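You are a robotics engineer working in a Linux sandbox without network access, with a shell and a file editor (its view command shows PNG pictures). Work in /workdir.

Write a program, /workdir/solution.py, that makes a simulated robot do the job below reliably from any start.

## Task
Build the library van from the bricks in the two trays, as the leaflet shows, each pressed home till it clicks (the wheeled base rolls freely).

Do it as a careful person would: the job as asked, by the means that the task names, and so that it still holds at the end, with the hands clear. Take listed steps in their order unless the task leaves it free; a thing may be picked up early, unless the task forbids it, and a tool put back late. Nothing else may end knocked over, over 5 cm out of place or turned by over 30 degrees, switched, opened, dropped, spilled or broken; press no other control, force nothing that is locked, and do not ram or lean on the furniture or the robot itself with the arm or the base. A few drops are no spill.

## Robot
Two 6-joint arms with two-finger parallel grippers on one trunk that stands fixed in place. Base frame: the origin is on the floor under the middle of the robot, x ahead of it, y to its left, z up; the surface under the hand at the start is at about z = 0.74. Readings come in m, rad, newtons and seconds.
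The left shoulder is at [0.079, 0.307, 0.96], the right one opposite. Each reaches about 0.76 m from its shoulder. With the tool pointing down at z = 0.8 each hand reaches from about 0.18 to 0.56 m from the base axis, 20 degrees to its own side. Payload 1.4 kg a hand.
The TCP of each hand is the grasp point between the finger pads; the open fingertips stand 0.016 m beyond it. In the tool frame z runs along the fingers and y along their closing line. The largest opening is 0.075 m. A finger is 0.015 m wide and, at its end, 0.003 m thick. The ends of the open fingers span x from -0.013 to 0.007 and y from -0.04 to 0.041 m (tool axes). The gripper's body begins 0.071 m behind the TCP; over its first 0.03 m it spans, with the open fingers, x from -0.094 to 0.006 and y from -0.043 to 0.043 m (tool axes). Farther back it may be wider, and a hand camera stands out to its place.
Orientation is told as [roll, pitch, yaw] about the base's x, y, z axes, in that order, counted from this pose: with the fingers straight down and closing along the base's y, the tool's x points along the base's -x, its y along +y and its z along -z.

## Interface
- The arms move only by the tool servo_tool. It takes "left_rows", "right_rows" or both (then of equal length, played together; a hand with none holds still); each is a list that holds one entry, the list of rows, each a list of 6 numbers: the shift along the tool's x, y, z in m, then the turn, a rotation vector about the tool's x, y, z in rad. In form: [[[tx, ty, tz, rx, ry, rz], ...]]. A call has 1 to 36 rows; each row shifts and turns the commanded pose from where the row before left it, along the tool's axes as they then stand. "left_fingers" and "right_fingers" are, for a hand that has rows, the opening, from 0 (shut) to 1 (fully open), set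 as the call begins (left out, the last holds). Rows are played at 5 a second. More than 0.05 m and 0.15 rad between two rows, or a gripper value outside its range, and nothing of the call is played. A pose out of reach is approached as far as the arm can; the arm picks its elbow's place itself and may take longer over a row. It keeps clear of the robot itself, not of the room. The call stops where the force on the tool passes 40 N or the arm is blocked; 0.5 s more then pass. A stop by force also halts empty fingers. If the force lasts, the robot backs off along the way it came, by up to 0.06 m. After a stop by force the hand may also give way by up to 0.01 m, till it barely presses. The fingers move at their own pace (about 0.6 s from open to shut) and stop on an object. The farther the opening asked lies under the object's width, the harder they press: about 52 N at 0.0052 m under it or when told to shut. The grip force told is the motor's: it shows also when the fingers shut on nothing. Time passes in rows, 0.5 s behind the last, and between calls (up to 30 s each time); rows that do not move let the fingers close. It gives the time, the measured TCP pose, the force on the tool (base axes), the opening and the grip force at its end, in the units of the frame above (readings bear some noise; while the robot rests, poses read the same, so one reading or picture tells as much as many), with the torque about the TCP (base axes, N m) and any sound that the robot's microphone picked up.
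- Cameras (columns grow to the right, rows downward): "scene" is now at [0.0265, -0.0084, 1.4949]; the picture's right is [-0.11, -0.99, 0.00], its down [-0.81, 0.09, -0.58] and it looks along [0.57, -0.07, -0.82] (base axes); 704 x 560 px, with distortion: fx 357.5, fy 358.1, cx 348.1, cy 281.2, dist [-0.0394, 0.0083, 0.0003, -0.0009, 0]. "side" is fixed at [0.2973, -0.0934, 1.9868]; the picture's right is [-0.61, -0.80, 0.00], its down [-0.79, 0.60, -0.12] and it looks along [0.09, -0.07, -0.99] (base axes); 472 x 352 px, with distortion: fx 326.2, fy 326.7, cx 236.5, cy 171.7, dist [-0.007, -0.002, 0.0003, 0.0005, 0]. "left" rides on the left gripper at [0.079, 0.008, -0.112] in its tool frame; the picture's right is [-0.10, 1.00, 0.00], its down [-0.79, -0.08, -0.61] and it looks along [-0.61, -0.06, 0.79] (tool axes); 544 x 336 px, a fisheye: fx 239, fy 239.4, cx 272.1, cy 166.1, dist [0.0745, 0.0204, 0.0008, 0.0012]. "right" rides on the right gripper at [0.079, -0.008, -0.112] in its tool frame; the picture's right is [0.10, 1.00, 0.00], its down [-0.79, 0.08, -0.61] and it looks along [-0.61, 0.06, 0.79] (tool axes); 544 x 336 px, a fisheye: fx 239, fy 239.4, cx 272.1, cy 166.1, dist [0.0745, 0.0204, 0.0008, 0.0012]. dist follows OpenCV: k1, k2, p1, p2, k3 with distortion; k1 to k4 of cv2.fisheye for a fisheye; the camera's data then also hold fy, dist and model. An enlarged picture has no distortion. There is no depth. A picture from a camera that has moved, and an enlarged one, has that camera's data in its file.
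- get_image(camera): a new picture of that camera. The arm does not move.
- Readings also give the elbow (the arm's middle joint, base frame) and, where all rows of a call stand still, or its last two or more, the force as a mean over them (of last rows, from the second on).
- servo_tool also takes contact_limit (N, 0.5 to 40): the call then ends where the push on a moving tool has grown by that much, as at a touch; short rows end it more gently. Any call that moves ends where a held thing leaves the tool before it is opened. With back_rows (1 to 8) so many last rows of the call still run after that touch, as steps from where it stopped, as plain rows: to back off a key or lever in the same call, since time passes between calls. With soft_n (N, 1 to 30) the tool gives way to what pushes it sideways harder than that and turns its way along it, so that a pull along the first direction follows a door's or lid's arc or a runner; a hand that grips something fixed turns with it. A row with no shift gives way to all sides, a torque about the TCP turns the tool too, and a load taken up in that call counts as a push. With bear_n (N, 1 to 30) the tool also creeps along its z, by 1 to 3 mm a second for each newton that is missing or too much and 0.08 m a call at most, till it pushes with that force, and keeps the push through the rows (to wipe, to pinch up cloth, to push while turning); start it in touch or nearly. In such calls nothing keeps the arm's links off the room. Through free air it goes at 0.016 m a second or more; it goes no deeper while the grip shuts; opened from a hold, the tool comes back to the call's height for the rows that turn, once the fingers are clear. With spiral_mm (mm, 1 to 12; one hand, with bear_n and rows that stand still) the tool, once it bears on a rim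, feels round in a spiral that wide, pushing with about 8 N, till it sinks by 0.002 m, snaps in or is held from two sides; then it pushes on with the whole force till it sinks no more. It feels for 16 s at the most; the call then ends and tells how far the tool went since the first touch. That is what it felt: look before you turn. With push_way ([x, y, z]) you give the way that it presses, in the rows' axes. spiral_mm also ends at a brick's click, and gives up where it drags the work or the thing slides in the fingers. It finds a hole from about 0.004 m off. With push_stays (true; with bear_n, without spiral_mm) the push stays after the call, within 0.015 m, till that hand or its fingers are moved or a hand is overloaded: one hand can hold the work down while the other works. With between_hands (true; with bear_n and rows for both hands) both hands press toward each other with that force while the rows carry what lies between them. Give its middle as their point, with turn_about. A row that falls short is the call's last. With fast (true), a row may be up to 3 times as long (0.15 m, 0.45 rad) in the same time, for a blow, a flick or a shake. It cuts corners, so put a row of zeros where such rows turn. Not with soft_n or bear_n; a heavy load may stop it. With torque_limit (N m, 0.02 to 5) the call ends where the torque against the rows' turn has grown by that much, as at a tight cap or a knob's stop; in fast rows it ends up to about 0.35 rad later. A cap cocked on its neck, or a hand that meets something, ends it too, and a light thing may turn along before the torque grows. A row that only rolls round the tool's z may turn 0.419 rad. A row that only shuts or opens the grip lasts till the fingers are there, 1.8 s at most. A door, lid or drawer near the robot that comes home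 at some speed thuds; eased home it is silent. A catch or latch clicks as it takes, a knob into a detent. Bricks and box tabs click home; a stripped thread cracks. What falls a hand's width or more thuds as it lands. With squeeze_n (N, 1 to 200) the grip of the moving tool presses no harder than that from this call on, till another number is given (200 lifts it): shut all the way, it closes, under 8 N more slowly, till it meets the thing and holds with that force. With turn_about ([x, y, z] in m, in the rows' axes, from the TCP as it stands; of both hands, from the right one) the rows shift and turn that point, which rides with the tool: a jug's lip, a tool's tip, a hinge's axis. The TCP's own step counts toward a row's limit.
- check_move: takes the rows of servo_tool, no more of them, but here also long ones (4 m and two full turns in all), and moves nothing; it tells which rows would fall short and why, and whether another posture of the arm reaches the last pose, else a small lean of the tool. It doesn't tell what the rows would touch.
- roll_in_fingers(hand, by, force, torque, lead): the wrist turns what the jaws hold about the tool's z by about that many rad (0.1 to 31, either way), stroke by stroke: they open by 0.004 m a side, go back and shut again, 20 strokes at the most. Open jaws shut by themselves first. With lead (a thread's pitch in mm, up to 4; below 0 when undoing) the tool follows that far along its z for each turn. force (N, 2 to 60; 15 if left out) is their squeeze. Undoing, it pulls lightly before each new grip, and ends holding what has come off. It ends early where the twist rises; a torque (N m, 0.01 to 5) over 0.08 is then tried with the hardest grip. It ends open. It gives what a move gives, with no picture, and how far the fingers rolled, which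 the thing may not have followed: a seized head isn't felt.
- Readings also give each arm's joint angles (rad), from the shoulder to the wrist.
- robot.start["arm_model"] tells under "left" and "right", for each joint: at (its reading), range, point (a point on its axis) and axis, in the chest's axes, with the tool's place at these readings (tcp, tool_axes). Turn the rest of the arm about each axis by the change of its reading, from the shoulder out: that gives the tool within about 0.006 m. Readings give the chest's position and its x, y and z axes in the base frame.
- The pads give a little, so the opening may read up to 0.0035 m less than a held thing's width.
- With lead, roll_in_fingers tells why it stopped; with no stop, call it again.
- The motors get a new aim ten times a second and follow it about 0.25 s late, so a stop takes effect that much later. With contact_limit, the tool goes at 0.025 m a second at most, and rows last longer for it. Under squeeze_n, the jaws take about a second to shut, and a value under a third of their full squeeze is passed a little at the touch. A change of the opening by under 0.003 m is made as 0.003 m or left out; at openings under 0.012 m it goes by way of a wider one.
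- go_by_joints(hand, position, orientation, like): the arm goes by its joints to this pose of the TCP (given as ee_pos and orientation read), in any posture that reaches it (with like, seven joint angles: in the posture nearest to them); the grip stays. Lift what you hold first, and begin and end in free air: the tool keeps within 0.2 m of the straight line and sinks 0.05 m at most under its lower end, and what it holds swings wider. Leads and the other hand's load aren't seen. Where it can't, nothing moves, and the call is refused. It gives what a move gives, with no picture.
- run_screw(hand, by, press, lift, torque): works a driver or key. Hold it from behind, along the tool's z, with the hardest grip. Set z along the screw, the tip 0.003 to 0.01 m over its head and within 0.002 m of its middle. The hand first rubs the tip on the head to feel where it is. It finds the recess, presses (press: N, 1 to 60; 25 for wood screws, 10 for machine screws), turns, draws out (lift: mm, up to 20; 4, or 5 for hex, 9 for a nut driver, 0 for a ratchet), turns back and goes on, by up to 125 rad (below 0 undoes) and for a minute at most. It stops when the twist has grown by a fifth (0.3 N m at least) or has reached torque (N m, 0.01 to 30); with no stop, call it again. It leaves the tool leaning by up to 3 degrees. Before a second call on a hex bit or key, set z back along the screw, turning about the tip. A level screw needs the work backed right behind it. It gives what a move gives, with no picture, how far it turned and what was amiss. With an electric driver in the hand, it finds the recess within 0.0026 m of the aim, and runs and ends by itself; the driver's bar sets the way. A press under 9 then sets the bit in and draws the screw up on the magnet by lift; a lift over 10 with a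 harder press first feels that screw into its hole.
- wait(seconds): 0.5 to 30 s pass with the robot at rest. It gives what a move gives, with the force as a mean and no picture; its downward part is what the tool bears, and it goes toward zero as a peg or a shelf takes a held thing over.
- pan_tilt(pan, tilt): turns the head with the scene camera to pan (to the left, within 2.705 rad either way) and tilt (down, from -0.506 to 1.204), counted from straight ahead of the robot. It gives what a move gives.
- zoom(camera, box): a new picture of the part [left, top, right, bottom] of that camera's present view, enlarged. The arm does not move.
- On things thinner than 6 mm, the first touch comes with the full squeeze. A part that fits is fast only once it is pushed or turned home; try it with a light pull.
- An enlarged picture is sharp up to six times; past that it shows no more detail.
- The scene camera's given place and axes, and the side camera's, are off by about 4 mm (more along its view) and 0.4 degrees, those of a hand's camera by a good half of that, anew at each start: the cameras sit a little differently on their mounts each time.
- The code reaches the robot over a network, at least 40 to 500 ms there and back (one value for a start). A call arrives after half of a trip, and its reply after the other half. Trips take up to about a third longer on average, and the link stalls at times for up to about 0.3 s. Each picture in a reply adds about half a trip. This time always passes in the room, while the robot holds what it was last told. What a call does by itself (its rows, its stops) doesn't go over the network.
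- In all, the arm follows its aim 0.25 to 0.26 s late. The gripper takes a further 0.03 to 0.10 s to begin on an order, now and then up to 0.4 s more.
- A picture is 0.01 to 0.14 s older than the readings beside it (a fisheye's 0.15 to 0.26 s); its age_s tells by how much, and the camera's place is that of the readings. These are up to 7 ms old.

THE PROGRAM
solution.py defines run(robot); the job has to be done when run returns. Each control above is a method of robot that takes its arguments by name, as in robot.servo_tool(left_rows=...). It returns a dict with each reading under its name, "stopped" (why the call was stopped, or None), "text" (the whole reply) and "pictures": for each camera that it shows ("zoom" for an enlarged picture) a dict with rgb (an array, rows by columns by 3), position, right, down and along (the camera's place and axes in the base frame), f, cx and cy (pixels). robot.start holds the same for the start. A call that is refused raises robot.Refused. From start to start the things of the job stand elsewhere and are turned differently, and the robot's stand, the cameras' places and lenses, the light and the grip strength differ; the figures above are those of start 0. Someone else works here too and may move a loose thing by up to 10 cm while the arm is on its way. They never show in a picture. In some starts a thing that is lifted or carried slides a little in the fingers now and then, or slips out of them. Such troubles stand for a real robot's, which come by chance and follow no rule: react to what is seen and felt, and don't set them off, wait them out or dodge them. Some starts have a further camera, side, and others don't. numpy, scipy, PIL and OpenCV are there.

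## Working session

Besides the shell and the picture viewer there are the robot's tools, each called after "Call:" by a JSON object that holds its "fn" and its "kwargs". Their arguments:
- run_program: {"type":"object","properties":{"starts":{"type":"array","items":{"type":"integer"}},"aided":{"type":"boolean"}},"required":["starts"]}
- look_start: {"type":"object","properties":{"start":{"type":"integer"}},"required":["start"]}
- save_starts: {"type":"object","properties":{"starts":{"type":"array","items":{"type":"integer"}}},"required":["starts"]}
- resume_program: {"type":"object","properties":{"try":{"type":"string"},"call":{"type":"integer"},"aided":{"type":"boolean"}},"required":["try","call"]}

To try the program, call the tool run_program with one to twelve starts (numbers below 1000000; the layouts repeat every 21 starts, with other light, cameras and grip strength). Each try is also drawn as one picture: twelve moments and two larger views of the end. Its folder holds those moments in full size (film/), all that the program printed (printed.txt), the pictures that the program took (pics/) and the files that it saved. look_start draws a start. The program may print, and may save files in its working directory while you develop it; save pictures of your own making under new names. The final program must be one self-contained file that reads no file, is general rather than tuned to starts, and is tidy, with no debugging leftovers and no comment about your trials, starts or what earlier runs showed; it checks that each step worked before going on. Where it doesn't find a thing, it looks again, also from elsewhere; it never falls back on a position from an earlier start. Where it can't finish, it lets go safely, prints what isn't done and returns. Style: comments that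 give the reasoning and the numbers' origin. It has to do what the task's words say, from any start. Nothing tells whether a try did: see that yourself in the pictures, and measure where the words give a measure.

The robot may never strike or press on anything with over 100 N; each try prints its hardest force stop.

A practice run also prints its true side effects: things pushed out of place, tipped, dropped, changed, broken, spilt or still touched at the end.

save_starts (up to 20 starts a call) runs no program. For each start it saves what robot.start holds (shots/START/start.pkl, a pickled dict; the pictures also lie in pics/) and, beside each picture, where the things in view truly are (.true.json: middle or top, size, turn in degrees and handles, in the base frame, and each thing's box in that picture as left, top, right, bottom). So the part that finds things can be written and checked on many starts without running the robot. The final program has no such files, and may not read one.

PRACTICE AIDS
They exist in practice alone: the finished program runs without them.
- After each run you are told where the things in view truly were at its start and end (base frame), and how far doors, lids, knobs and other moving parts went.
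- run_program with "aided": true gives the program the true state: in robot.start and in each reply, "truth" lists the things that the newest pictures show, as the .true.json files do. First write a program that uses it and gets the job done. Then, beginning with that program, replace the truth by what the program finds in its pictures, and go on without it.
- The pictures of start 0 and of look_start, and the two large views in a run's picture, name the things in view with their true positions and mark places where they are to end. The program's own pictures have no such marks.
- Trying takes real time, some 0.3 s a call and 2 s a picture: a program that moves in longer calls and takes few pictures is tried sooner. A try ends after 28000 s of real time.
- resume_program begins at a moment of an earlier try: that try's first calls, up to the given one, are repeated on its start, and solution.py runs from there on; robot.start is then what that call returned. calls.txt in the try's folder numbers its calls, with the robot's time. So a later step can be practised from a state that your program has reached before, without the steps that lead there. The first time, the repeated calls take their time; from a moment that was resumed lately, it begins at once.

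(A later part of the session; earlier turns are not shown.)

```bash
cd /workdir && cat src/60_work.py src/70_fetch.py
```

```text
# ---------------------------------------------------------------------------
# Handling single parts
# ---------------------------------------------------------------------------

PARKED = np.array([-0.5, -0.1, 1.62, 1.3, 1.57, 0])     # either arm; clear of the head's view
FIRST_LOOK, LAST_LOOK = 0.055, 0.026    # how far behind its grip the tool stands when it looks
LEAST_ROOM = 2.5 * MM                   # beside a finger: the arm stops within about 1.5 mm


class Bench:
    """The table with what is on it, and the two hands that work there."""

    def __init__(self, robot):
        self.robot = robot
        self.hands = [Hand(robot, name) for name in ("left", "right")]
        self.furniture, self.van, self.parts, self.mounted = None, None, [], []

    def obstacles(self, *ignored, loose=True):
        solids = self.furniture.solids
        for part in self.parts:
            if part not in ignored and (loose or part is self.van):
                solids += (part.shape.solids if part is self.van else part.shape.box).moved(part.frame)
        return Obstacles(solids)

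    @staticmethod
    def raised(hand, joints, height):
        """Joint angles that hold the tool as these do, but at least that high and, if need be, nearer."""
        tool = hand.tool_at(joints)
        inward = (hand.link.points[0] - tool[:3, 3]) * (1, 1, 0)
        tool = shift(z=max(0, TABLE + height - tool[2, 3])) @ tool
        lifted = hand.joints_for(np.array([shift(*inward * share) @ tool for share in np.arange(0, 0.5, 0.03)]))
        reached = hand.link.slack(lifted) > 0.01
        return lifted[reached.argmax()] if reached.any() else joints - (0, 2 * height, 0, 0, 0, 0)

    @staticmethod
    def way_room(hand, path, obstacles):
        room, load = np.inf, box_points(hand.held.shape.box.hulls[0], 0.008) if hand.held else None
        for joints in path:
            tool = hand.tool_at(joints)
            room = min(room, obstacles.room(tool, hand.opening if hand.held else FULL_OPENING),
                       tool[2, 3] - FINGERTIP - TABLE)
            if hand.held:
                points = apply(tool @ hand.hold, load)
                room = min(room, obstacles.distance(points).min(), points[:, 2].min() - TABLE)
        return room

    def travel(self, hand, goal, fingers=None):
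        """Go to these joint angles by the lowest of a few ways that keeps clear."""
        for other in self.hands:
            if other is not hand and np.abs(goal - PARKED).max() > 0.05:
                self.park(other)
        start, obstacles = hand.joints, self.obstacles(hand.held)
        enough = min(0.018, 0.8 * self.way_room(hand, [start, goal], obstacles))
        routes = [[]] + [[self.raised(hand, start, height), self.raised(hand, goal, height)]
                         for height in (0.09, 0.12, 0.16, 0.2)]
        routes.append([routes[-1][0], np.r_[(start[0] + goal[0]) / 2, PARKED[1:5], (start[5] + goal[5]) / 2],
                       routes[-1][1]])
        ways = []
        for stations in routes:
            path = joint_path(start, *stations, goal)
            fine = np.linspace(np.array([start] + path[:-1]), np.array(path), 3)[1:].reshape(-1, 6)
            ways.append((self.way_room(hand, fine, obstacles), path))
            if ways[-1][0] >= enough:
                break
        room, path = max(ways, key=lambda way: way[0])
        note("travel", hand=hand.name, route=len(ways), room=room * 1e3)
        hand.follow(path, fingers)

    def park(self, hand):
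        if np.abs(hand.joints - PARKED).max() > 0.05:
            if self.furniture is None:
                hand.follow(joint_path(hand.joints, PARKED))
            else:
                self.travel(hand, PARKED)

    def screens(self, hand, target):
        """All that may hide the target from the hand's camera."""
        solids = hand.finger_screens()
        for part in self.parts:
            if part not in (target, hand.held) and np.linalg.norm(part.middle - target.middle) < 0.13:
                solids += part.shape.bodies.moved(part.frame)
        if hand.held:
            solids += hand.held.shape.solids.moved(hand.tool @ hand.hold)
        return solids

    def locate(self, hand, part, reach):
        """Find a part near its last place in a close-up, and note where it is."""
        rough = len(hand.sightings) < 2     # the hand's errors are still unknown
        reach = max(reach, 0.025 * rough)
        picture = hand.look(apply(part.frame, part.shape.corners), reach)
        screens = self.screens(hand, part)
        guesses = [shift(z=dz) @ turned(part.frame, yaw * DEG)
                   for yaw in ((-8, -4, 0, 4, 8) if reach > 8 * MM else (0,))
                   for dz in ((-0.01, 0, 0.01) if rough else (-0.003, 0, 0.003))]
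        spread = [0.01] * 3 + [0.1] * 3 if rough else lying_spread(part.frame, 0.005, 0.005, 0.02, 0.1)
        fits = [refine(picture, part.shape, guess, spread, 3 * MM, screens)
                for _, guess in search(picture, part.shape, guesses, reach, screens)[:4]]
        fit = max(fits, key=lambda fit: fit.score, default=Fit(part.frame))
        fit = refine(picture, part.shape, fit.frame, spread, 1.2 * MM, screens)
        note("locate", hand=hand.name, part=str(part), score=fit.score, miss=inverse(part.frame) @ fit.frame,
             picture=picture, shapes=[(part.shape, fit.frame)], screens=screens)
        if fit.score < (0.18 if part is self.van else 0.25):
            raise Trouble(f"the {part} is not where it was")
        if part.seen_as is None:
            part.seen_as = (self.furniture.settled(part.shape, part.frame), (5 * MM, 5 * MM, 1.0), object())
        part.frame = hand.learn(fit.frame, *part.seen_as)

    @staticmethod
    def opening_for(tool, width, obstacles):
        """The opening that leaves the fingers most room on both sides, and that room."""
        best = (-1, 0)
        for gap in (7 * MM, 4.5 * MM, 3 * MM):
            opening = min(FULL_OPENING, width + 2 * gap)
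            room = obstacles.room(tool, opening)
            if room > 0:
                room = min(room, *(obstacles.room(tool @ shift(z=-back), opening) for back in (0.02, 0.045)))
            best = max(best, (min(room, (opening - width) / 2), opening))
            if room > gap:
                break
        return best[::-1]

    def pick(self, hand, part, grip):
        note("PICK", hand=hand.name, part=str(part), cost=grip.cost, reach=float(hand.link.reach(part.middle)))
        self.travel(hand, hand.joints_for(part.frame @ grip.tool @ shift(z=-FIRST_LOOK)), FULL_OPENING)
        self.locate(hand, part, 0.015)
        opening, room = self.opening_for(part.frame @ grip.tool, grip.width, self.obstacles(part))
        for attempt in range(6):
            tool = part.frame @ grip.tool
            hand.poise(tool @ shift(z=-LAST_LOOK), tool, opening)
            self.locate(hand, part, 5 * MM)
            miss = twist_of(inverse(part.frame @ grip.tool) @ hand.tool)
            note("  above", miss=pose_of(miss), room=room * 1e3)
            if np.abs(miss[:2]).max() < (1.2 + 0.3 * attempt) * MM:
                break
        # Down along the tool, with the joints that have no part in that left alone.
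        tool = part.frame @ grip.tool
        low = apply(grip.tool, (0, 0, FINGERTIP))[2] < 3 * MM
        hand.glide(hand.tool @ shift(z=1.5 * MM * low - miss[2]), step=0.006, free=not low)
        note("  at grip", miss=inverse(tool) @ hand.tool, force=hand.force)
        hand.set_fingers(0)
        note("  shut", miss=inverse(tool) @ hand.tool, force=hand.force, opening=hand.opening)
        hold, part.seen_as = inverse(hand.tool) @ part.frame, None
        hand.held, hand.hold = part, squared(hold, part.shape)
        if hand.opening < 8 * MM:
            raise Trouble(f"the fingers missed the {part}")
        up = shift(z=0.03) @ hand.tool
        hand.glide(up if hand.slack(up) > 0.01 else hand.tool @ shift(z=-0.04))
        self.check_hold(hand, hold)

    def check_hold(self, hand, *other_holds):
        """See how the part sits in the fingers."""
        part, guess = hand.held, hand.tool @ hand.hold
        picture = hand.look(apply(guess, part.shape.corners), 6 * MM)
        screens = hand.finger_screens()
        guesses = [guess] + [hand.tool @ hold for hold in other_holds]
        guesses += [match for _, match in search(picture, part.shape, guesses, 9 * MM, screens)]
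        spread = [0.004] * 3 + [0.05] * 3
        fit = max((refine(picture, part.shape, guess, spread, 3 * MM, screens) for guess in guesses),
                  key=lambda fit: fit.score)
        fit = refine(picture, part.shape, fit.frame, spread, 1.2 * MM, screens)
        note("hold", score=fit.score, miss=inverse(guess) @ fit.frame, picture=picture, opening=hand.opening,
             shapes=[(part.shape, fit.frame)], screens=screens, hold=hand.hold, keep=(part.kind, hand.tool))
        if fit.score < 0.18:
            raise Trouble(f"the {part} does not sit in the fingers as it should")
        hand.hold = inverse(hand.tool) @ fit.frame

    def put_down(self, hand, frame):
        part = hand.held
        note("PUT", hand=hand.name, part=str(part), at=frame)
        tool = frame @ inverse(hand.hold)
        above = shift(z=0.025) @ tool
        self.travel(hand, hand.joints_for(above if hand.slack(above) > 0 else tool @ shift(z=-0.035)))
        self.check_hold(hand)
        tool = frame @ inverse(hand.hold)
        # The aim lies 3 mm under the surface, as the height is only known that well.
        hand.glide(shift(z=-3 * MM) @ tool, step=0.005, free=False)
        note("  down", miss=inverse(tool) @ hand.tool, force=hand.force)
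        part.frame = self.furniture.settled(part.shape, hand.tool @ hand.hold)
        self.let_go(hand, self.opening_for(hand.tool, hand.opening, self.obstacles(part))[0])
        self.locate(hand, part, 9 * MM)

    @staticmethod
    def let_go(hand, opening):
        hand.held = None
        hand.set_fingers(opening)
        hand.glide(hand.tool @ shift(z=-0.045))


# ---------------------------------------------------------------------------
# Moving parts to where they are needed
# ---------------------------------------------------------------------------

HANDY_REACH = 0.35      # from its shoulder, an arm is steadiest about here
# Half length and width of the patch kept free for the van: room to roll, and for the fingers.
SITE = np.array([0.105, 0.07])


def ease(hand, tools):
    """Slack (rad) left at these poses and on the way back from them; under 0 they won't do."""
    return np.minimum(hand.slack(tools) - 0.06, hand.slack(tools @ shift(z=-FIRST_LOOK)) - 0.02)


class Porter(Bench):
    """Plans which hand takes a part by which grip, and where it sets it down."""

    def __init__(self, robot):
        super().__init__(robot)
        self.builder = None     # the hand that mounts the parts
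        self.site = None        # where the van is to stand

    def ways_to_take(self, part, hands, grips, obstacles):
        """(cost, hand, grip) of the ways that are in reach and have room, the best first."""
        tools = part.frame @ np.array([grip.tool for grip in grips])
        ways = [(grip.cost + 0.06 / (slack + 0.04), hand, grip)
                for hand in hands for grip, slack in zip(grips, ease(hand, tools)) if slack > 0]
        for cost, hand, grip in sorted(ways, key=lambda way: way[0])[:250]:
            room = self.opening_for(part.frame @ grip.tool, grip.width, obstacles)[1]
            if room > LEAST_ROOM:
                yield cost + max(0, 1 - room / (5 * MM)) * 3, hand, grip

    def on_site(self, points, margin=0.0):
        return (np.abs(apply(inverse(self.site), points)[..., :2]) < SITE + margin).all(-1)

    def free_places(self, part, obstacles, shunned=None):
        """Upright poses on the table or in a tray with room around them, and what each costs."""
        spots = np.array([(x, y, TABLE + 9 * MM) for x in np.arange(self.furniture.front + 0.035, 0.6, 0.015)
                          for y in np.arange(-0.42, 0.421, 0.015)])
        radius = np.linalg.norm(part.shape.corners[:, :2], axis=1).max()
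        spare = np.minimum(obstacles.distance(spots, 0.08), spots[:, 0] - self.furniture.front - 0.01) - radius
        fit = (spare > 5 * MM) & ~self.on_site(spots, 0.6 * radius)
        if shunned is not None:
            fit &= np.linalg.norm(spots[:, None, :2] - shunned[:, :2], axis=2).min(1) > 0.06 + radius
        spots, spare = spots[fit], spare[fit]
        costs = (np.abs(self.builder.link.reach(spots) - HANDY_REACH) / 0.07) ** 2 - np.minimum(spare, 0.025) / 0.012
        costs += np.linalg.norm(spots - part.middle, axis=1) / 0.4
        yaws = np.array([spin(z=yaw * DEG) for yaw in range(0, 360, 15)])
        places = np.array([shift(x, y, self.furniture.level((x, y))) for x, y, _ in spots]).reshape(-1, 1, 4, 4) @ yaws
        return places.reshape(-1, 4, 4), np.repeat(costs, len(yaws))

    def places_for_builder(self, part, grips, obstacles):
        """The free places from which the builder reaches the part with one of these grips."""
        places, costs = self.free_places(part, obstacles)
        slack = np.max([ease(self.builder, places @ grip.tool) for grip in grips[:8]], 0)
        fit = slack > 0.02
        return places[fit], costs[fit] + 0.06 / (slack[fit] + 0.02)

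    def plan_carry(self, part, ways, places, costs, obstacles, grips_after=None):
        """The best (hand, grip, place) that has room at the place, also for one of the grips after."""
        plans = []
        for cost, hand, grip in ways:
            tool = inverse(squared(inverse(grip.tool), part.shape))
            slack = ease(hand, places @ tool)
            totals = np.where(slack > 0, cost + costs + 0.03 / (np.abs(slack) + 0.02), np.inf)
            plans += [(totals[i], hand, grip, places[i], tool) for i in np.argsort(totals)[:25] if slack[i] > 0]
        for _, hand, grip, place, tool in sorted(plans, key=lambda plan: plan[0])[:150]:
            if self.opening_for(place @ tool, grip.width, obstacles)[1] < LEAST_ROOM + MM:
                continue
            there = Part(part.colour, part.kind, place)
            if grips_after is None or any(self.ways_to_take(there, [self.builder], grips_after, obstacles)):
                return hand, grip, place
        return None

    def some_ways(self, part, obstacles):
        """A choice of ways to take a part, with each hand that can."""
        return [way for hand in self.hands
                for way in itertools.islice(self.ways_to_take(part, [hand], grips_for(part.kind), obstacles), 30)]

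    def carry(self, part, plan):
        hand, grip, place = plan
        self.pick(hand, part, grip)
        if hand.slack(place @ inverse(hand.hold)) > 0.02:
            self.put_down(hand, place)
        else:
            self.set_aside(hand)

    def set_aside(self, hand, grips_after=None):
        """Set the held part down wherever its hold allows, best where the builder can take it anew."""
        part, obstacles = hand.held, self.obstacles(hand.held)
        way = [(0, hand, Grip(inverse(hand.hold), hand.opening, 0))]
        plan = grips_after and self.plan_carry(part, way, *self.places_for_builder(part, grips_after, obstacles),
                                               obstacles, grips_after)
        plan = plan or self.plan_carry(part, way, *self.free_places(part, obstacles), obstacles)
        if not plan:
            raise Trouble(f"there is no room to set the {part} down")
        self.put_down(hand, plan[2])

    def in_the_way(self, part, tools, width):
        """The other loose parts that the gripper would come near at these poses."""
        return [other for other in self.parts if other not in (part, self.van)
                and any(self.opening_for(tool, width, Obstacles(other.shape.box.moved(other.frame)))[1]
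                        < LEAST_ROOM + 1.5 * MM for tool in tools)]

    def clear_away(self, part, shunned, depth=0):
        """Move a part to some place that is off the site and away from these points."""
        obstacles = self.obstacles(part)
        plan = self.plan_carry(part, self.some_ways(part, obstacles),
                               *self.free_places(part, obstacles, shunned), obstacles)
        if plan:
            return self.carry(part, plan)
        if depth < 2:
            for _, _, grip in self.some_ways(part, self.obstacles(part, loose=False))[:1]:
                for other in self.in_the_way(part, [part.frame @ grip.tool], grip.width)[:1]:
                    return self.clear_away(other, np.vstack([shunned, part.middle]), depth + 1)
        raise Trouble(f"the {part} cannot be moved out of the way")

    def bring(self, part, targets, grips_after=None):
        """One move that gets a part to one of its targets, or makes that easier.

        targets(obstacles) gives places and their costs.
        """
        obstacles = self.obstacles(part)
        ways = self.some_ways(part, obstacles)
        plan = self.plan_carry(part, ways, *targets(obstacles), obstacles, grips_after)
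        if plan:
            return self.carry(part, plan)
        # Would it work without the other loose parts? Then one of them has to go.
        fixed = self.obstacles(part, loose=False)
        plan = self.plan_carry(part, self.some_ways(part, fixed), *targets(fixed), fixed, grips_after)
        if plan:
            _, grip, place = plan
            near = [other for other in self.parts if other not in (part, self.van)
                    and np.linalg.norm((other.frame - place)[:2, 3]) < 0.1]
            near.sort(key=lambda other: np.linalg.norm((other.frame - place)[:2, 3]))
            for other in (near if ways else self.in_the_way(part, [part.frame @ grip.tool], grip.width))[:1]:
                return self.clear_away(other, np.array([part.middle, place[:3, 3]]))
        # Else halfway: to where a hand can take it from straight above.
        plan = self.plan_carry(part, ways, *self.free_places(part, obstacles, part.middle[None]), obstacles)
        if plan:
            return self.carry(part, plan)
        raise Trouble(f"no hand can take the {part}")

    def choose_site(self):
        """Pick the builder and the van's place.

        The van stands across that arm's reach. The arm comes down on an arc, and
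        so pushes sideways on the wheels, where they do not roll.
        """
        furniture, fixed, sites = self.furniture, Obstacles(self.furniture.solids), []
        loose = np.array([part.middle for part in self.parts if part is not self.van]).reshape(-1, 3)
        outline = box_points(box_corners((-0.08, -0.047, 5 * MM), (0.08, 0.047, 6 * MM)), 0.01)
        for hand, x, y in itertools.product(self.hands, np.arange(0.28, 0.52, 0.01), np.arange(-0.2, 0.201, 0.01)):
            shoulder = hand.link.points[0]
            reach = hand.link.reach(np.array([x, y, 0]))
            self.site = flat(x, y, TABLE, math.atan2(y - shoulder[1], x - shoulder[0]) + math.pi / 2)
            points = apply(self.site, outline)
            if (not 0.3 < reach < 0.47 or furniture.level((x, y)) > TABLE
                    or points[:, 0].min() < furniture.front + 0.02 or fixed.distance(points).min() < 5 * MM):
                continue
            # Parts on the site or out of this hand's reach cost a move each, and
            # the middle is needed for handing parts over.
            moves = self.on_site(loose, 0.015).sum() + 0.5 * (hand.link.reach(loose) > 0.48).sum()
            cost = ((reach - HANDY_REACH) / 0.04) ** 2 + 0.6 * moves - y * np.sign(shoulder[1]) / 0.03
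            sites.append((cost, hand, self.site))
        if not sites:
            raise Trouble("there is no room for the van")
        _, self.builder, self.site = min(sites, key=lambda site: site[0])
        note("SITE", hand=self.builder.name, site=self.site, reach=float(self.builder.link.reach(self.site[:3, 3])))

    def van_stands_well(self):
        miss = inverse(self.site) @ self.van.frame
        return abs(miss[0, 3]) < 0.03 and abs(miss[1, 3]) < 0.02 and abs(miss[1, 0]) < math.sin(9 * DEG)

    def prepare_site(self):
        """One move toward having the van alone on its site; False if it is there already."""
        for part in sorted(self.parts, key=lambda part: np.linalg.norm(part.middle - self.site[:3, 3])):
            if part is not self.van and self.on_site(apply(part.frame, part.shape.corners), -8 * MM).any():
                self.clear_away(part, self.site[None, :3, 3])
                return True
        if self.van_stands_well():
            return False
        self.bring(self.van, lambda _: (np.array([self.site, self.site @ spin(z=math.pi)]), np.zeros(2)))
        return True
```

```bash
cd /workdir && cat src/80_mount.py src/90_run.py; cat dev/spy.py
```

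```text
# ---------------------------------------------------------------------------
# Mounting
# ---------------------------------------------------------------------------

HOVER = 4 * MM          # over the studs' tops, while the part is lined up
TOUCH = 3.8 * MM        # a part's height over its seat where it meets the studs
CATCH = 0.4 * MM        # how far off a part may be and still find the studs


class Aim:
    """Where to set a part, given that the pictures may be a little off and where it has missed.

    The pictures err most along the camera's view, which is the tool's x.
    """

    def __init__(self, view):
        steps = np.arange(-1.5, 1.51, 0.1) * MM
        self.errors = np.array(list(itertools.product(steps, steps)))
        along, across = self.errors @ view, self.errors @ (view[1], -view[0])
        spread = (along / (0.3 * MM)) ** 2 + (across / (0.15 * MM)) ** 2
        self.weights = (1 + spread / 4) ** -3
        self.update()

    def catches(self, spots):
        distance = np.linalg.norm(spots[..., None, :] - self.errors, axis=-1)
        return 1 / (1 + np.exp(np.minimum((distance - CATCH) / (0.07 * MM), 50)))

    def update(self):
        chances = self.catches(self.errors) @ self.weights
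        self.spot, self.best = self.errors[chances.argmax()], chances.max()

    def promise(self, spot):
        """The chance at this spot as a share of the best chance."""
        return self.catches(spot) @ self.weights / self.best

    def missed(self, spot):
        self.weights = self.weights * (1 - 0.85 * self.catches(spot))
        self.update()


class Builder(Porter):
    """Sets the parts on the van."""

    def room_to_mount(self, slot, tool, width):
        """Room for the gripper, with the tool at this pose in the slot's frame."""
        tool = self.van.frame @ slot.frame @ tool
        if self.builder.slack(tool) < 0.08:
            return -1.0
        obstacles = Obstacles(self.van.shape.solids.moved(self.van.frame))
        return min(obstacles.room(tool @ shift(z=-back), opening)
                   for back in (0, 0.015) for opening in (width, min(FULL_OPENING, width + 6 * MM)))

    def grips_to_mount(self, slot):
        """The grips with which a part can go into its slot."""
        grips = []
        for grip in upright_grips(slot.kind):
            room = self.room_to_mount(slot, grip.tool, grip.width)
            if room > 1.2 * MM:
                cost = grip.cost + max(0, 4 - room / MM)
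                grips += [Grip(symmetry @ grip.tool, grip.width, cost) for symmetry in symmetries(slot.kind)]
        return sorted(grips, key=lambda grip: grip.cost)

    def hold_will_do(self, slot):
        """Whether the part can go in as it is held; its frame is turned to suit the slot."""
        hand = self.builder
        rooms = [(self.room_to_mount(slot, inverse(hand.hold @ symmetry), hand.opening + MM), hand.hold @ symmetry)
                 for symmetry in symmetries(slot.kind)]
        room, hand.hold = max(rooms, key=lambda pair: min(pair[0], 4 * MM) + MM * hand.slack(
            self.van.frame @ slot.frame @ inverse(pair[1])))
        note("  will do", room=room * 1e3, upright=float(np.arccos(-hand.hold[2, 2]) / DEG))
        return room > 0.5 * MM and -hand.hold[2, 2] > math.cos(8 * DEG)

    def free_side(self, slot):
        """The way (slot's axes) that leads away from the part's neighbours; nil if it has none."""
        neighbours = self.van.shape.bodies.moved(inverse(slot.frame))
        points = box_points(SHAPES[slot.kind].box.hulls[0], 4 * MM)
        points = points[points[:, 2] > 2 * MM]
        ways = np.array([(x, y, 0) for x in (-1, 0, 1) for y in (-1, 0, 1)])
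        blocked = np.array([neighbours.distance(points + 1.5 * MM * way).min() < 0 for way in ways])
        return unit(-ways[blocked].sum(0))

    def measure(self, slot):
        """The held part's pose in its slot's frame, from one picture that shows both."""
        hand, van, shape = self.builder, self.van, SHAPES[slot.kind]
        held = hand.tool @ hand.hold
        around = apply(van.frame @ slot.frame, box_corners((-0.03, -0.03, 0), (0.03, 0.03, 0)))
        picture = hand.look(np.vstack([apply(held, shape.corners), around]), 4 * MM)
        fingers = hand.finger_screens()
        part = refine(picture, shape, held, [0.002] * 3 + [0.008] * 3, 1.2 * MM, fingers)
        screens = fingers + shape.solids.moved(part.frame)
        level = flat(*van.frame[:3, 3], yaw_of(van.frame))
        spread = [0.004] * 3 + [0.008, 0.008, 0.03]
        # A stud's inner rim can be taken for its outer one, so the fit starts from several places.
        guesses = [van.frame] + [match for _, match in search(
            picture, van.shape, [shift(z=z * MM) @ van.frame for z in (-1.5, 0, 1.5)], 6 * MM, screens, 0.6 * MM)]
        fit = max((refine(picture, van.shape, guess, spread, 1.5 * MM, screens, level) for guess in guesses),
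                  key=lambda fit: fit.score)
        fit = refine(picture, van.shape, fit.frame, spread, 0.8 * MM, screens, level)
        seen = inverse(fit.frame @ slot.frame) @ part.frame
        note("measure", seen=seen, scores=np.array([part.score, fit.score]), van=inverse(van.frame) @ fit.frame,
             force=hand.force, picture=picture, shapes=[(shape, part.frame), (van.shape, fit.frame)],
             screens=[fingers, screens], keep=(slot.kind, len(self.mounted), slot.frame, hand.tool, hand.opening))
        if part.score < 0.18 or fit.score < 0.12:
            raise Trouble(f"the {hand.held} or the van is not where it was")
        hand.hold, van.frame, van.seen_as = inverse(hand.tool) @ part.frame, fit.frame, None
        return seen

    def rates(self, slot, joints):
        """How each joint shifts and turns the held part, in the slot's axes."""
        hand, axes = self.builder, (self.van.frame @ slot.frame)[:3, :3]
        rates = hand.link.jacobian(hand.true_joints(joints), hand.hold[:3, 3])
        return np.vstack([axes.T @ rates[:3], axes.T @ rates[3:]])

    def come_down(self, slot, away):
        """Bring the part to just over its slot, with the wrist drawn back from the neighbours.

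        Gives the ways in which the wrist's joints are to come on from there.
        """
        hand, van = self.builder, self.van
        lean = spin(*np.cross((0, 0, 1), away) * 0.3 * DEG)     # its top must not meet a neighbour first
        height = van.shape.high[2] - slot.frame[2, 3] + 9 * MM
        for attempt in range(4):
            landing = hand.joints_for(van.frame @ slot.frame @ shift(z=TOUCH) @ lean @ inverse(hand.hold))
            rates, ways = self.rates(slot, landing), np.zeros(6)
            ways[WRIST] = np.where(away @ rates[:3, WRIST] > 0, -1, 1)
            goal = landing - ways * RUN_UP
            goal[SHOULDER] += (HOVER + STUD_HEIGHT - TOUCH) / rates[2, SHOULDER]
            low = hand.tool_at(goal)
            high = shift(z=max(height - HOVER - STUD_HEIGHT, 0.012)) @ low
            if attempt and np.linalg.norm((hand.tool - high)[:2, 3]) < (1 + 0.5 * attempt) * MM:
                break
            hand.poise(high, low)
            self.measure(slot)
        hand.glide(shift(z=low[2, 3] - hand.tool[2, 3]) @ hand.tool, step=0.005)
        return ways

    def line_up(self, slot, ways, aim):
        """Shift the part with the wrist until the shoulder alone would set it on its studs.

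        The wrist's joints are the finest, as they are nearest. Each stops up to half
        a millimetre off by chance, so those that are off go back and come again.
        Gives the spot where it will land and its height, or None if it has to come down anew.
        """
        hand = self.builder
        lever = np.linalg.norm(SHAPES[slot.kind].high[:2] - PITCH / 2 + SIDE_GAP)    # of its farthest studs
        for attempt in range(25):
            seen, rates = twist_of(self.measure(slot)), self.rates(slot, hand.joints)
            drop = rates[:, SHOULDER] / rates[2, SHOULDER]
            landing, rates = seen - drop * (seen[2] - TOUCH), rates - np.outer(drop, rates[2])
            miss, askew = landing - np.r_[aim.spot, 0, 0, 0, 0], abs(landing[5]) * lever > (0.16 + 0.005 * attempt) * MM
            note("  land at", at=pose_of(landing), promise=float(aim.promise(landing[:2])))
            if not askew and aim.promise(landing[:2]) > 0.85 - 0.015 * attempt:
                return landing[:2], seen[2]
            moving, wanted = (WRIST, [0, 1, 5]) if askew else (WRIST[:2], [0, 1])
            change = np.zeros(6)
            change[moving] = -np.linalg.solve(rates[np.ix_(wanted, moving)], miss[wanted])
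            if np.linalg.norm((landing + rates @ change)[3:5]) > 1.5 * DEG or seen[2] < STUD_HEIGHT + 1.2 * MM:
                return None
            shifts = np.abs(change) * np.linalg.norm(rates[:2], axis=0)
            again = (ways != 0) if askew else shifts >= min(0.15 * MM, shifts.max())
            hand.settle(hand.joints + change, ways * again)
        return None

    def press(self, slot, height):
        """Set the part down with the shoulder and press ever harder; whether it is seated."""
        hand = self.builder
        rates = self.rates(slot, hand.joints)
        touching = hand.aim.copy()
        touching[SHOULDER] = (hand.motors[SHOULDER] + (3 * MM - height) / rates[2, SHOULDER]
                              + hand.link.dead_band(hand.joints)[SHOULDER] + 0.006)
        hand.command(list(np.linspace(hand.aim, touching, 8)[1:]) + [touching])
        per_newton, clicked, seen = -rates[2] / STIFFNESS, hand.clicked, self.measure(slot)
        for force in (5, 10, 15, 20, 25, 30):
            pushing = touching + force * per_newton
            hand.command(list(np.linspace(hand.aim, pushing, 5)[1:]) + [pushing] * 4)
            clicked |= hand.clicked
            note("  press", n=force, clicked=hand.clicked)
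            seen = self.measure(slot)
            if seen[2, 3] < 1.5 * MM and force >= 15 or seen[2, 3] > 3.6 * MM and force >= 15:
                break
        hand.command(list(np.linspace(hand.aim, touching, 5)[1:]))
        hand.command([hand.motors] * 2)
        return seen[2, 3] < 1.5 * MM

    def mount(self, slot):
        hand, van, part = self.builder, self.van, self.builder.held
        note("MOUNT", slot=str(slot))
        above = van.frame @ slot.frame @ shift(z=van.shape.high[2] - slot.frame[2, 3] + 0.025)
        self.travel(hand, hand.joints_for(above @ inverse(hand.hold)))
        self.check_hold(hand)
        self.locate(hand, van, 0.012)
        away, aim, ways = self.free_side(slot), Aim(unit(hand.hold[0, :2])), None
        for _ in range(14):
            if ways is None:
                ways = self.come_down(slot, away)
            lined_up = self.line_up(slot, ways, aim)
            if lined_up is None:
                hand.glide(shift(z=van.shape.high[2] - slot.frame[2, 3] + 3 * MM) @ hand.tool)
                ways = None
                continue
            spot, height = lined_up
            if self.press(slot, height):
                break
            note("MISSED", spot=spot * 1e3)
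            aim.missed(spot)
            hand.follow(joint_path(hand.joints, hand.joints + np.eye(6)[SHOULDER] * (HOVER + MM)
                                   / self.rates(slot, hand.joints)[2, SHOULDER]))
        else:
            raise Trouble(f"the {part} does not find its studs")
        note("SEATED", seen=self.measure(slot), spot=spot * 1e3, view=hand.hold[0, :2])
        self.parts.remove(part)
        self.mounted.append(slot)
        van.shape = van.shape.joined(part.shape, slot.frame)
        self.let_go(hand, hand.opening + 8 * MM)
        self.locate(hand, van, 8 * MM)

    def advance(self, slot):
        """One move toward having the slot filled."""
        hand, grips = self.builder, self.grips_to_mount(slot)
        parts = [part for part in self.parts if (part.colour, part.kind) == (slot.colour, slot.kind)]
        if not parts or not grips:
            raise Trouble(f"no {slot.colour} {slot.kind} is to be seen" if grips else f"the {slot} is out of reach")
        ways = [(*way, part) for part in parts
                for way in itertools.islice(self.ways_to_take(part, [hand], grips, self.obstacles(part)), 4)]
        if ways:
            _, _, grip, part = min(ways, key=lambda way: way[0])
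            self.pick(hand, part, grip)
            return self.mount(slot) if self.hold_will_do(slot) else self.set_aside(hand, grips)
        part = min(parts, key=lambda part: min(hand.link.reach(part.middle) for hand in self.hands))
        self.bring(part, lambda obstacles: self.places_for_builder(part, grips, obstacles), grips)


# ---------------------------------------------------------------------------
# The job
# ---------------------------------------------------------------------------

class Job(Builder):
    """Follows the leaflet, and starts over from what it sees whenever a step goes wrong."""

    def open_slots(self):
        """What is still to be mounted, in order: from the rear, and from the builder's side.

        So each part has its neighbours on one side or in one corner only.
        """
        side = 0 if self.builder is None else apply(inverse(self.van.frame), self.builder.link.points[0])[1]
        return [slot for step in LEAFLET for slot in sorted(step, key=lambda slot: (slot.u, -side * slot.v))
                if slot not in self.mounted]

    def survey(self):
        """Find the van and all loose parts with the scene camera."""
        for hand in self.hands:
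            self.park(hand)
        self.robot.pan_tilt(pan=0, tilt=1.0)
        if self.furniture is None:
            self.furniture = Furniture(self.robot.get_image(camera="scene")["pictures"]["scene"])
        tiles = [self.robot.zoom(camera="scene", box=[x, y, x + 190, y + 151])["pictures"]["zoom"]
                 for x in (20, 180, 340, 500) for y in (150, 270)]
        view = Overview(Picture(stitch(tiles)), self.furniture)
        vans = view.find([Part("black", "base", shape=self.van and self.van.shape)])
        if not vans:
            raise Trouble("the van is not to be seen")
        self.van = vans[0]
        self.parts = vans + view.find([Part(slot.colour, slot.kind) for slot in self.open_slots()])
        note("SURVEY", found=len(self.parts), wanted=len(self.open_slots()) + 1, picture=view.picture,
             shapes=[(part.shape, part.frame) for part in self.parts])

    def recover(self):
        """Get the hands empty and clear of the table."""
        for hand in self.hands:
            if hand.held and hand.opening > 8 * MM:
                hand.glide(shift(z=0.02) @ hand.tool)
                self.set_aside(hand)
            elif hand.tool[2, 3] < TABLE + 0.15:
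                self.let_go(hand, min(FULL_OPENING, hand.opening + 0.01))
            hand.held = None

    def step(self):
        if not self.prepare_site():
            self.advance(self.open_slots()[0])

    def work(self):
        troubles, known = 0, self.van is not None
        while self.open_slots() and troubles < 8:
            checkpoint(self)
            try:
                if not known:
                    self.recover()
                    self.survey()
                    known = True
                if self.builder is None:
                    for hand in self.hands:
                        hand.find_own_fingers()
                    self.choose_site()
                self.step()
            except Trouble as trouble:
                note("TROUBLE", what=str(trouble))
                troubles, known = troubles + 1, False
        for hand in self.hands:
            self.park(hand)
        for slot in self.open_slots():
            print(f"Not done: the {slot}.")


def run(robot):
    Job(robot).work()
"""dev only: logs every call and reply"""
import pickle,time,numpy as np
class Spy:
    def __init__(s,robot):
        s._r=robot;s.start=robot.start;s.Refused=robot.Refused;s.log=[];s._f=open('log.pkl','ab');s.n=0
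        s._put(('start',{},s._strip(robot.start)))
    def _strip(s,r):
        o={k:v for k,v in r.items() if k!='pictures'}
        o['pictures']={c:{k:v for k,v in p.items() if k!='rgb'} for c,p in r.get('pictures',{}).items()}
        return o
    def _put(s,x): pickle.dump(x,s._f);s._f.flush()
    def note(s,tag,**k): s._put(('note',tag,k))
    def __getattr__(s,name):
        f=getattr(s._r,name)
        def g(**k):
            s.n+=1
            r=f(**k);s._put((name,k,s._strip(r)));return r
        return g
def load(d):
    o=[]
    with open(d+'/log.pkl','rb') as f:
        while 1:
            try:o.append(pickle.load(f))
            except EOFError:return o
```

```bash
cd /workdir && grep -v "locate\|travel" runs/022_start1/notes.txt | awk '$1>=640' | cut -c1-200 | head -150
```

```text
644 SURVEY found=21 wanted=21
644 PICK hand=right part=teal brick 2x4 cost=0.15 reach=0.48
648   above miss=[-4.2 -1.4 -28.2 -0.3 0.1 0.3] room=7
650   above miss=[0.5 1.3 -25.6 0.1 -0.2 -0.1] room=7
651   at grip miss=[0.8 1.0 1.1 0.1 -0.2 -0.1] force=[0.3 -0.6 -0.9]
652   shut miss=[0.8 1.0 1.1 0.1 -0.2 -0.1] force=[3.4 -2 0.5] opening=0.0307
654 hold score=0.452 miss=[-0.2 -0.0 -0.7 -0.1 0.1 -0.0] opening=0.0307 hold=[-1.6 0.0 23.1 180.0 0.0 -0.3]
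654   will do room=3.41 upright=0.115
654 MOUNT slot=teal brick 2x4 at (-2, 1)
656 hold score=0.48 miss=[0.3 -0.0 0.3 -0.2 -0.2 0.0] opening=0.0307 hold=[-1.8 0.0 23.8 179.9 0.0 -0.1]
659 measure seen=[-0.5 -7.3 20.8 -2.0 -0.6 0.9] scores=[0.482 0.438] van=[1.5 -0.8 1.3 0.1 0.2 0.1] force=[0 0.6 -0.6]
661 measure seen=[1.6 -8.3 21.8 -2.1 -0.4 1.2] scores=[0.484 0.447] van=[-0.2 -0.2 -0.0 -0.1 -0.1 -0.0] force=[0.3 0.6 0]
663 measure seen=[1.5 -9.0 9.4 -2.3 -0.4 1.3] scores=[0.487 0.464] van=[-0.2 -0.4 -0.1 0.1 0.1 -0.0] force=[0.3 0.6 -0.6]
663   land at at=[2.2 -5.9 3.8 -1.3 -0.6 1.3] promise=2.98e-22
665 measure seen=[-0.3 -2.1 8.7 -0.7 0.3 0.2] scores=[0.487 0.468] van=[-0.6 0.1 -0.2 0.1 0.1 -0.0] force=[0.4 0 -0.9]
665   land at at=[0.4 0.7 3.8 0.2 0.1 0.2] promise=0.0688
667 measure seen=[-0.7 0.1 8.5 -0.3 0.5 0.2] scores=[0.475 0.499] van=[0.2 -0.3 -0.0 -0.0 -0.1 -0.0] force=[-1.9 0.1 -0.4]
667   land at at=[-0.0 2.7 3.8 0.5 0.3 0.2] promise=4.15e-10
669 measure seen=[-1.4 -3.0 8.6 -0.9 0.6 0.3] scores=[0.493 0.485] van=[0.1 0.1 0.1 -0.0 0.0 0.0] force=[1 -0.8 -0.4]
669   land at at=[-0.7 -0.4 3.8 -0.1 0.4 0.3] promise=0.0892
671 measure seen=[-0.6 -4.0 8.7 -1.1 0.4 0.2] scores=[0.483 0.456] van=[-0.4 0.3 -0.2 0.0 0.0 0.0] force=[0.3 -1 -0.5]
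671   land at at=[0.0 -1.2 3.8 -0.2 0.2 0.3] promise=0.00121
673 measure seen=[-0.8 -3.1 8.7 -0.9 0.4 0.3] scores=[0.489 0.472] van=[0.1 -0.3 -0.0 -0.0 0.0 -0.0] force=[-0.5 0.1 0.2]
673   land at at=[-0.1 -0.4 3.8 -0.1 0.2 0.3] promise=0.429
675 measure seen=[-0.8 -3.1 8.7 -0.9 0.4 0.3] scores=[0.484 0.46] van=[0.0 -0.0 0.1 -0.0 0.0 0.0] force=[0.1 0.3 -0.3]
675   land at at=[-0.1 -0.4 3.8 -0.1 0.2 0.3] promise=0.388
677 measure seen=[-0.9 -3.5 8.7 -1.0 0.5 0.3] scores=[0.487 0.473] van=[-0.1 -0.2 -0.1 -0.0 -0.0 -0.0] force=[-0.5 -1.1 -0.8]
677   land at at=[-0.2 -0.8 3.8 -0.1 0.3 0.3] promise=0.0278
679 measure seen=[-0.6 -2.2 8.7 -0.7 0.4 0.3] scores=[0.486 0.47] van=[0.0 0.0 0.1 0.0 -0.0 0.0] force=[-0.4 -0.8 -0.1]
679   land at at=[0.1 0.5 3.8 0.1 0.2 0.3] promise=0.344
681 measure seen=[-0.7 -2.8 8.7 -0.8 0.4 0.3] scores=[0.491 0.5] van=[-0.0 0.0 -0.1 -0.0 -0.0 0.0] force=[-1.1 -0.5 -0.2]
681   land at at=[-0.1 -0.1 3.8 0.1 0.2 0.3] promise=0.978
683 measure seen=[-0.3 -0.1 3.2 -0.1 0.3 0.2] scores=[0.469 0.477] van=[1.3 1.3 -0.7 0.2 -0.1 0.1] force=[-1.5 -0.8 2.8]
684   press n=5 clicked=False
685 measure seen=[-0.4 -0.1 2.9 0.0 0.4 0.1] scores=[0.477 0.475] van=[-0.3 0.3 -0.9 -0.0 0.1 0.0] force=[-1 0.3 6.8]
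686   press n=10 clicked=False
687 measure seen=[-0.4 -0.1 2.7 0.1 0.4 0.1] scores=[0.482 0.461] van=[0.1 0.3 -0.8 0.0 -0.0 0.0] force=[-1.7 -0.6 12.1]
688   press n=15 clicked=False
689 measure seen=[-0.4 -0.2 2.6 0.2 0.4 0.1] scores=[0.479 0.465] van=[0.0 0.1 -0.2 -0.0 -0.0 -0.0] force=[-0.8 0.1 16.1]
690   press n=20 clicked=False
691 measure seen=[-0.4 -0.2 2.4 0.4 0.4 0.1] scores=[0.49 0.448] van=[-0.3 0.4 -1.4 0.1 0.0 0.0] force=[-1.8 -0.5 22.3]
692   press n=25 clicked=True
693 measure seen=[-0.5 -0.1 -0.3 0.5 0.4 0.1] scores=[0.476 0.442] van=[0.2 0.8 -0.2 0.0 0.0 0.0] force=[0 -0.3 24.5]
696 measure seen=[-0.5 -0.1 -0.4 0.2 0.2 0.0] scores=[0.471 0.464] van=[0.5 -1.6 2.7 -0.1 -0.0 0.0] force=[-1.7 0.5 2.4]
696 SEATED seen=[-0.5 -0.1 -0.4 0.2 0.2 0.0] spot=[-0.0565 -0.062] view=[1 -0.00142]
699 ck real=1005 cpu=76 mounted=1
699 PICK hand=right part=teal brick 2x4 cost=1.17 reach=0.614
703   above miss=[0.8 2.2 -26.2 -0.3 0.4 -0.1] room=7
705   above miss=[0.7 0.1 -25.8 0.2 -0.0 0.0] room=7
706   at grip miss=[-0.2 -0.6 -0.7 0.2 -0.1 0.0] force=[-4.8 0.4 0.1]
707   shut miss=[-0.2 -0.6 -0.7 0.2 -0.1 0.0] force=[-2.6 -1 0] opening=0.0307
709 hold score=0.427 miss=[-1.2 -0.1 -0.7 0.1 0.3 0.1] opening=0.0307 hold=[7.4 0.0 21.7 -0.0 -144.9 0.0]
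709 PUT hand=right part=teal brick 2x4 at=[462.0 -390.0 746.0 0.0 0.0 -15.0]
711 hold score=0.445 miss=[-0.1 0.0 0.1 -0.0 -0.1 -0.0] opening=0.0307 hold=[8.7 -0.1 21.6 -0.1 -144.6 0.1]
712   down miss=[-2.5 0.7 2.0 -0.0 -0.7 0.3] force=[-1.6 1.2 1.3]
715 ck real=1029 cpu=77 mounted=1
715 PICK hand=right part=teal brick 2x4 cost=0.15 reach=0.415
719   above miss=[2.5 -0.4 -26.4 0.3 0.2 0.5] room=5.7
721   above miss=[-0.8 -1.4 -27.3 0.3 0.1 0.2] room=5.7
722   at grip miss=[-1.1 -3.3 -1.6 0.5 0.0 0.2] force=[-0.7 1.6 0.1]
723   shut miss=[-0.7 -3.4 -1.6 0.5 0.0 0.3] force=[-0.4 0.9 -0.2] opening=0.0627
725 hold score=0.545 miss=[-0.1 -0.2 -0.1 0.0 0.6 -0.0] opening=0.0627 hold=[-0.2 0.0 25.8 -127.3 127.3 -0.0]
725   will do room=5.22 upright=0.581
725 MOUNT slot=teal brick 2x4 at (-2, -1)
727 hold score=0.528 miss=[0.1 0.2 0.1 0.1 -0.3 0.2] opening=0.0627 hold=[0.0 0.1 26.0 126.9 127.0 -0.6]
730 measure seen=[2.0 -7.5 29.2 -1.7 -0.5 -1.3] scores=[0.541 0.507] van=[0.5 0.1 0.8 0.1 -0.0 0.0] force=[3.1 1.1 -0.2]
732 measure seen=[1.8 -8.9 7.5 -2.0 -0.4 -1.3] scores=[0.547 0.524] van=[0.0 -0.1 0.2 -0.0 -0.1 0.0] force=[0.6 -0.1 -0.8]
732   land at at=[2.0 -7.0 3.8 -1.4 -0.5 -1.3] promise=2.98e-22
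734 measure seen=[-0.8 -1.0 8.9 -0.2 0.1 0.3] scores=[0.476 0.555] van=[-0.2 -0.2 -0.3 0.0 0.1 -0.2] force=[0.9 -0.2 -0.3]
734   land at at=[-0.5 1.6 3.8 0.6 0.0 0.3] promise=0.00196
736 measure seen=[-0.9 -3.5 8.4 -0.6 0.2 0.2] scores=[0.495 0.553] van=[-0.1 0.2 0.2 -0.0 0.0 0.0] force=[0.4 -0.2 -0.1]
736   land at at=[-0.7 -1.1 3.8 0.1 0.1 0.2] promise=0.00745
738 measure seen=[-0.4 -1.3 8.9 -0.2 0.1 0.3] scores=[0.487 0.553] van=[0.2 0.1 -0.1 0.0 -0.0 -0.0] force=[-1.4 -0.9 -0.5]
738   land at at=[-0.2 1.3 3.8 0.6 0.0 0.2] promise=0.0178
740 measure seen=[0.3 -2.6 8.6 -0.5 -0.2 0.3] scores=[0.495 0.545] van=[0.0 -0.1 -0.1 0.0 0.0 -0.0] force=[3.2 0.8 -0.4]
740   land at at=[0.6 -0.2 3.8 0.3 -0.3 0.3] promise=0.176
742 measure seen=[-0.7 -2.5 8.7 -0.4 0.2 0.3] scores=[0.495 0.552] van=[-0.3 -0.0 -0.0 -0.0 0.1 -0.0] force=[1 0.9 -0.1]
742   land at at=[-0.5 0.0 3.8 0.4 0.1 0.3] promise=0.334
744 measure seen=[-0.4 -2.5 8.7 -0.4 0.1 0.2] scores=[0.496 0.545] van=[0.0 0.0 0.0 0.0 -0.0 0.0] force=[2 0.6 0.5]
744   land at at=[-0.1 -0.0 3.8 0.4 -0.0 0.2] promise=0.934
746 measure seen=[-0.1 -0.1 3.6 0.4 0.1 0.0] scores=[0.473 0.534] van=[0.0 1.4 -0.7 0.2 -0.1 0.2] force=[-1.2 -1.1 1.9]
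747   press n=5 clicked=False
748 measure seen=[-0.1 -0.0 3.4 0.5 0.2 -0.0] scores=[0.486 0.522] van=[-0.0 -0.0 -1.0 0.0 -0.0 -0.0] force=[-0.7 -0.6 6.8]
749   press n=10 clicked=False
750 measure seen=[-0.1 -0.0 3.2 0.5 0.1 0.0] scores=[0.477 0.53] van=[0.6 -0.5 -0.7 -0.0 0.1 0.1] force=[-1.5 -1 11.1]
751   press n=15 clicked=False
752 measure seen=[-0.1 -0.0 3.0 0.5 0.2 -0.0] scores=[0.484 0.52] van=[0.1 0.4 -0.4 0.1 -0.1 0.0] force=[-3.2 -1.2 16.7]
753   press n=20 clicked=False
754 measure seen=[-0.1 -0.0 2.7 0.6 0.2 0.0] scores=[0.477 0.53] van=[-0.1 -0.6 -0.6 -0.1 0.0 -0.0] force=[-2.2 -1 21.3]
755   press n=25 clicked=False
756 measure seen=[-0.1 0.0 0.2 0.7 0.1 0.0] scores=[0.479 0.51] van=[0.8 0.9 -0.6 0.1 -0.0 0.1] force=[1 -0.5 23.8]
759 measure seen=[-0.1 0.0 0.2 0.6 0.1 0.0] scores=[0.478 0.517] van=[-0.1 -0.5 2.9 -0.1 0.1 0.0] force=[2 0 1.1]
759 SEATED seen=[-0.1 0.0 0.2 0.6 0.1 0.0] spot=[-0.134 -0.0273] view=[0.00241 1]
762 ck real=1117 cpu=82 mounted=2
762 PICK hand=right part=teal brick 2x4 cost=1.17 reach=0.638
766   above miss=[2.8 -2.7 -27.2 0.4 0.5 0.3] room=5.7
768   above miss=[0.2 -0.1 -24.8 0.0 0.3 -0.1] room=5.7
769   at grip miss=[1.5 0.1 -0.3 0.1 0.4 -0.1] force=[5.9 2.1 -0.5]
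770   shut miss=[2.9 -0.9 0.9 0.1 0.5 0.0] force=[2.5 1 -0.7] opening=0.0627
772 hold score=0.45 miss=[0.0 -0.4 -0.4 0.8 -0.1 0.2] opening=0.0627 hold=[4.1 0.0 20.2 -107.6 -107.6 33.4]
772 PUT hand=right part=teal brick 2x4 at=[462.0 -390.0 746.0 0.0 0.0 135.0]
774 hold score=0.432 miss=[-0.0 0.0 -0.0 -0.0 0.0 -0.1] opening=0.0627 hold=[4.0 0.0 20.8 -107.4 -107.0 34.2]
775   down miss=[-0.8 1.8 -0.2 -0.2 -0.4 0.1] force=[-2.1 0.5 4.2]
778 ck real=1145 cpu=83 mounted=2
778 PICK hand=right part=teal brick 2x4 cost=0.15 reach=0.411
782   above miss=[0.7 -1.7 -26.5 0.2 -0.3 0.3] room=5.7
784   above miss=[-0.9 -0.2 -25.5 -0.1 -0.1 0.2] room=5.7
785   at grip miss=[-0.8 0.0 -0.4 0.0 -0.2 0.2] force=[-1.9 0.6 0.5]
786   shut miss=[-0.8 -0.1 -0.4 0.0 -0.2 0.1] force=[-0.3 0.5 -0.3] opening=0.0626
788 hold score=0.538 miss=[0.0 -0.1 -0.8 -0.3 -0.2 0.2] opening=0.0626 hold=[0.0 0.0 24.6 -127.2 -127.2 0.2]
788   will do room=4.91 upright=0.176
788 MOUNT slot=teal brick 2x4 at (1, 0)
790 hold score=0.452 miss=[-0.1 0.2 0.1 0.3 0.2 -0.2] opening=0.0626 hold=[-0.1 0.0 25.4 127.4 126.9 -0.1]
793 measure seen=[-6.3 -1.8 32.4 -0.7 1.5 -1.3] scores=[0.479 0.452] van=[2.0 0.2 0.4 -0.0 -0.3 0.3] force=[2 2.1 0.1]
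795 measure seen=[-6.8 -3.7 31.8 -0.9 1.9 -1.0] scores=[0.481 0.466] van=[-0.4 -0.4 0.3 -0.0 -0.1 -0.2] force=[0.8 1.2 -1]
797 measure seen=[-7.7 -3.9 8.7 -1.2 2.2 -1.0] scores=[0.416 0.5] van=[-0.2 0.4 -0.8 0.1 0.1 -0.0] force=[-0.5 0.4 -0.5]
797   land at at=[-5.1 -3.6 3.8 -1.1 1.3 -1.0] promise=2.98e-22
799 measure seen=[-0.1 -0.4 9.3 -0.1 0.4 0.4] scores=[0.4 0.491] van=[-0.7 -0.2 0.2 -0.1 0.1 -0.1] force=[-1.1 0.1 0]
799   land at at=[2.9 -0.0 3.8 -0.0 -0.6 0.4] promise=1.5e-11
801 measure seen=[-4.0 -0.5 9.4 -0.2 1.3 0.3] scores=[0.402 0.491] van=[1.2 -0.3 -0.2 -0.0 -0.1 0.1] force=[0.7 0.2 -0.7]
801   land at at=[-1.0 -0.1 3.8 -0.0 0.3 0.3] promise=0.00827
803 measure seen=[-4.5 -0.5 9.4 -0.2 1.3 0.3] scores=[0.409 0.494] van=[-0.1 0.5 -0.0 0.1 0.0 0.0] force=[-0.6 -0.3 0.9]
803   land at at=[-1.4 -0.1 3.8 -0.0 0.3 0.3] promise=0.000407
805 measure seen=[-2.9 -0.4 9.4 -0.1 1.0 0.4] scores=[0.408 0.489] van=[-0.2 -0.4 0.1 -0.1 0.0 -0.0] force=[0.2 0.5 -0.1]
805   land at at=[0.2 -0.1 3.8 0.0 -0.0 0.4] promise=0.875
807 measure seen=[0.2 -0.6 3.1 0.0 -0.0 -0.1] scores=[0.393 0.481] van=[-1.1 0.6 -0.5 0.1 0.1 0.5] force=[-1.4 -1.8 2.3]
808   press n=5 clicked=False
809 measure seen=[0.2 -0.6 2.8 0.0 -0.1 -0.1] scores=[0.39 0.476] van=[0.2 0.7 -0.6 0.1 -0.1 -0.0] force=[-0.7 -0.6 7.4]
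810   press n=10 clicked=False
811 measure seen=[0.2 -0.6 2.6 0.2 -0.1 -0.1] scores=[0.396 0.472] van=[0.0 0.3 -1.1 0.1 -0.1 0.0] force=[-1.1 -1 11.8]
812   press n=15 clicked=False
813 measure seen=[0.2 -0.6 2.5 0.2 -0.1 -0.1] scores=[0.401 0.469] van=[0.0 -0.1 -0.5 0.0 0.0 -0.0] force=[0.1 -0.4 16.4]
814   press n=20 clicked=False
815 measure seen=[0.2 -0.6 2.2 0.2 -0.1 -0.1] scores=[0.392 0.47] van=[0.5 -0.0 -0.2 0.0 -0.1 -0.0] force=[0.1 -0.4 20.8]
816   press n=25 clicked=False
817 measure seen=[0.2 -0.6 -0.2 0.2 -0.2 -0.1] scores=[0.395 0.467] van=[-0.4 2.9 -1.5 0.4 0.0 0.0] force=[0.3 -0.5 22.8]
820 measure seen=[0.2 -0.5 -0.1 0.3 -0.1 -0.1] scores=[0.388 0.463] van=[-1.0 -3.6 3.7 -0.6 0.3 -0.0] force=[-0.4 -1.4 2.3]
820 SEATED seen=[0.2 -0.5 -0.1 0.3 -0.1 -0.1] spot=[0.181 -0.0563] view=[0.00325 1]
823 ck real=1227 cpu=88 mounted=3
823 PICK hand=right part=teal slope 2x4 cost=0.15 reach=0.4
827   above miss=[-3.3 -1.8 -26.9 0.5 0.0 -0.3] room=5.7
829   above miss=[-1.6 -1.2 -25.8 0.3 -0.0 -0.0] room=5.7
831   above miss=[-0.1 0.5 -26.3 0.1 -0.0 0.2] room=5.7
832   at grip miss=[-0.0 -1.5 -1.2 0.5 -0.0 0.2] force=[-1.3 0.1 -0.1]
833   shut miss=[-0.0 -1.5 -1.2 0.5 -0.0 0.2] force=[0.2 0.3 0.1] opening=0.0627
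835 hold score=0.578 miss=[0.3 0.1 0.8 0.4 -0.3 0.3] opening=0.0627 hold=[-4.8 0.0 25.4 -0.0 -180.0 0.0]
835   will do room=4.11 upright=0.49
835 MOUNT slot=teal slope 2x4 at (3, 0)
837 hold score=0.487 miss=[-0.1 -0.1 -0.0 -0.1 0.1 -0.1] opening=0.0627 hold=[-5.1 0.1 24.7 0.4 179.7 -0.6]
840 measure seen=[1.8 -8.1 32.9 -1.9 -1.3 -1.0] scores=[0.47 0.456] van=[2.3 0.9 -0.4 0.3 0.3 0.1] force=[-1.7 -0.6 -0.6]
```

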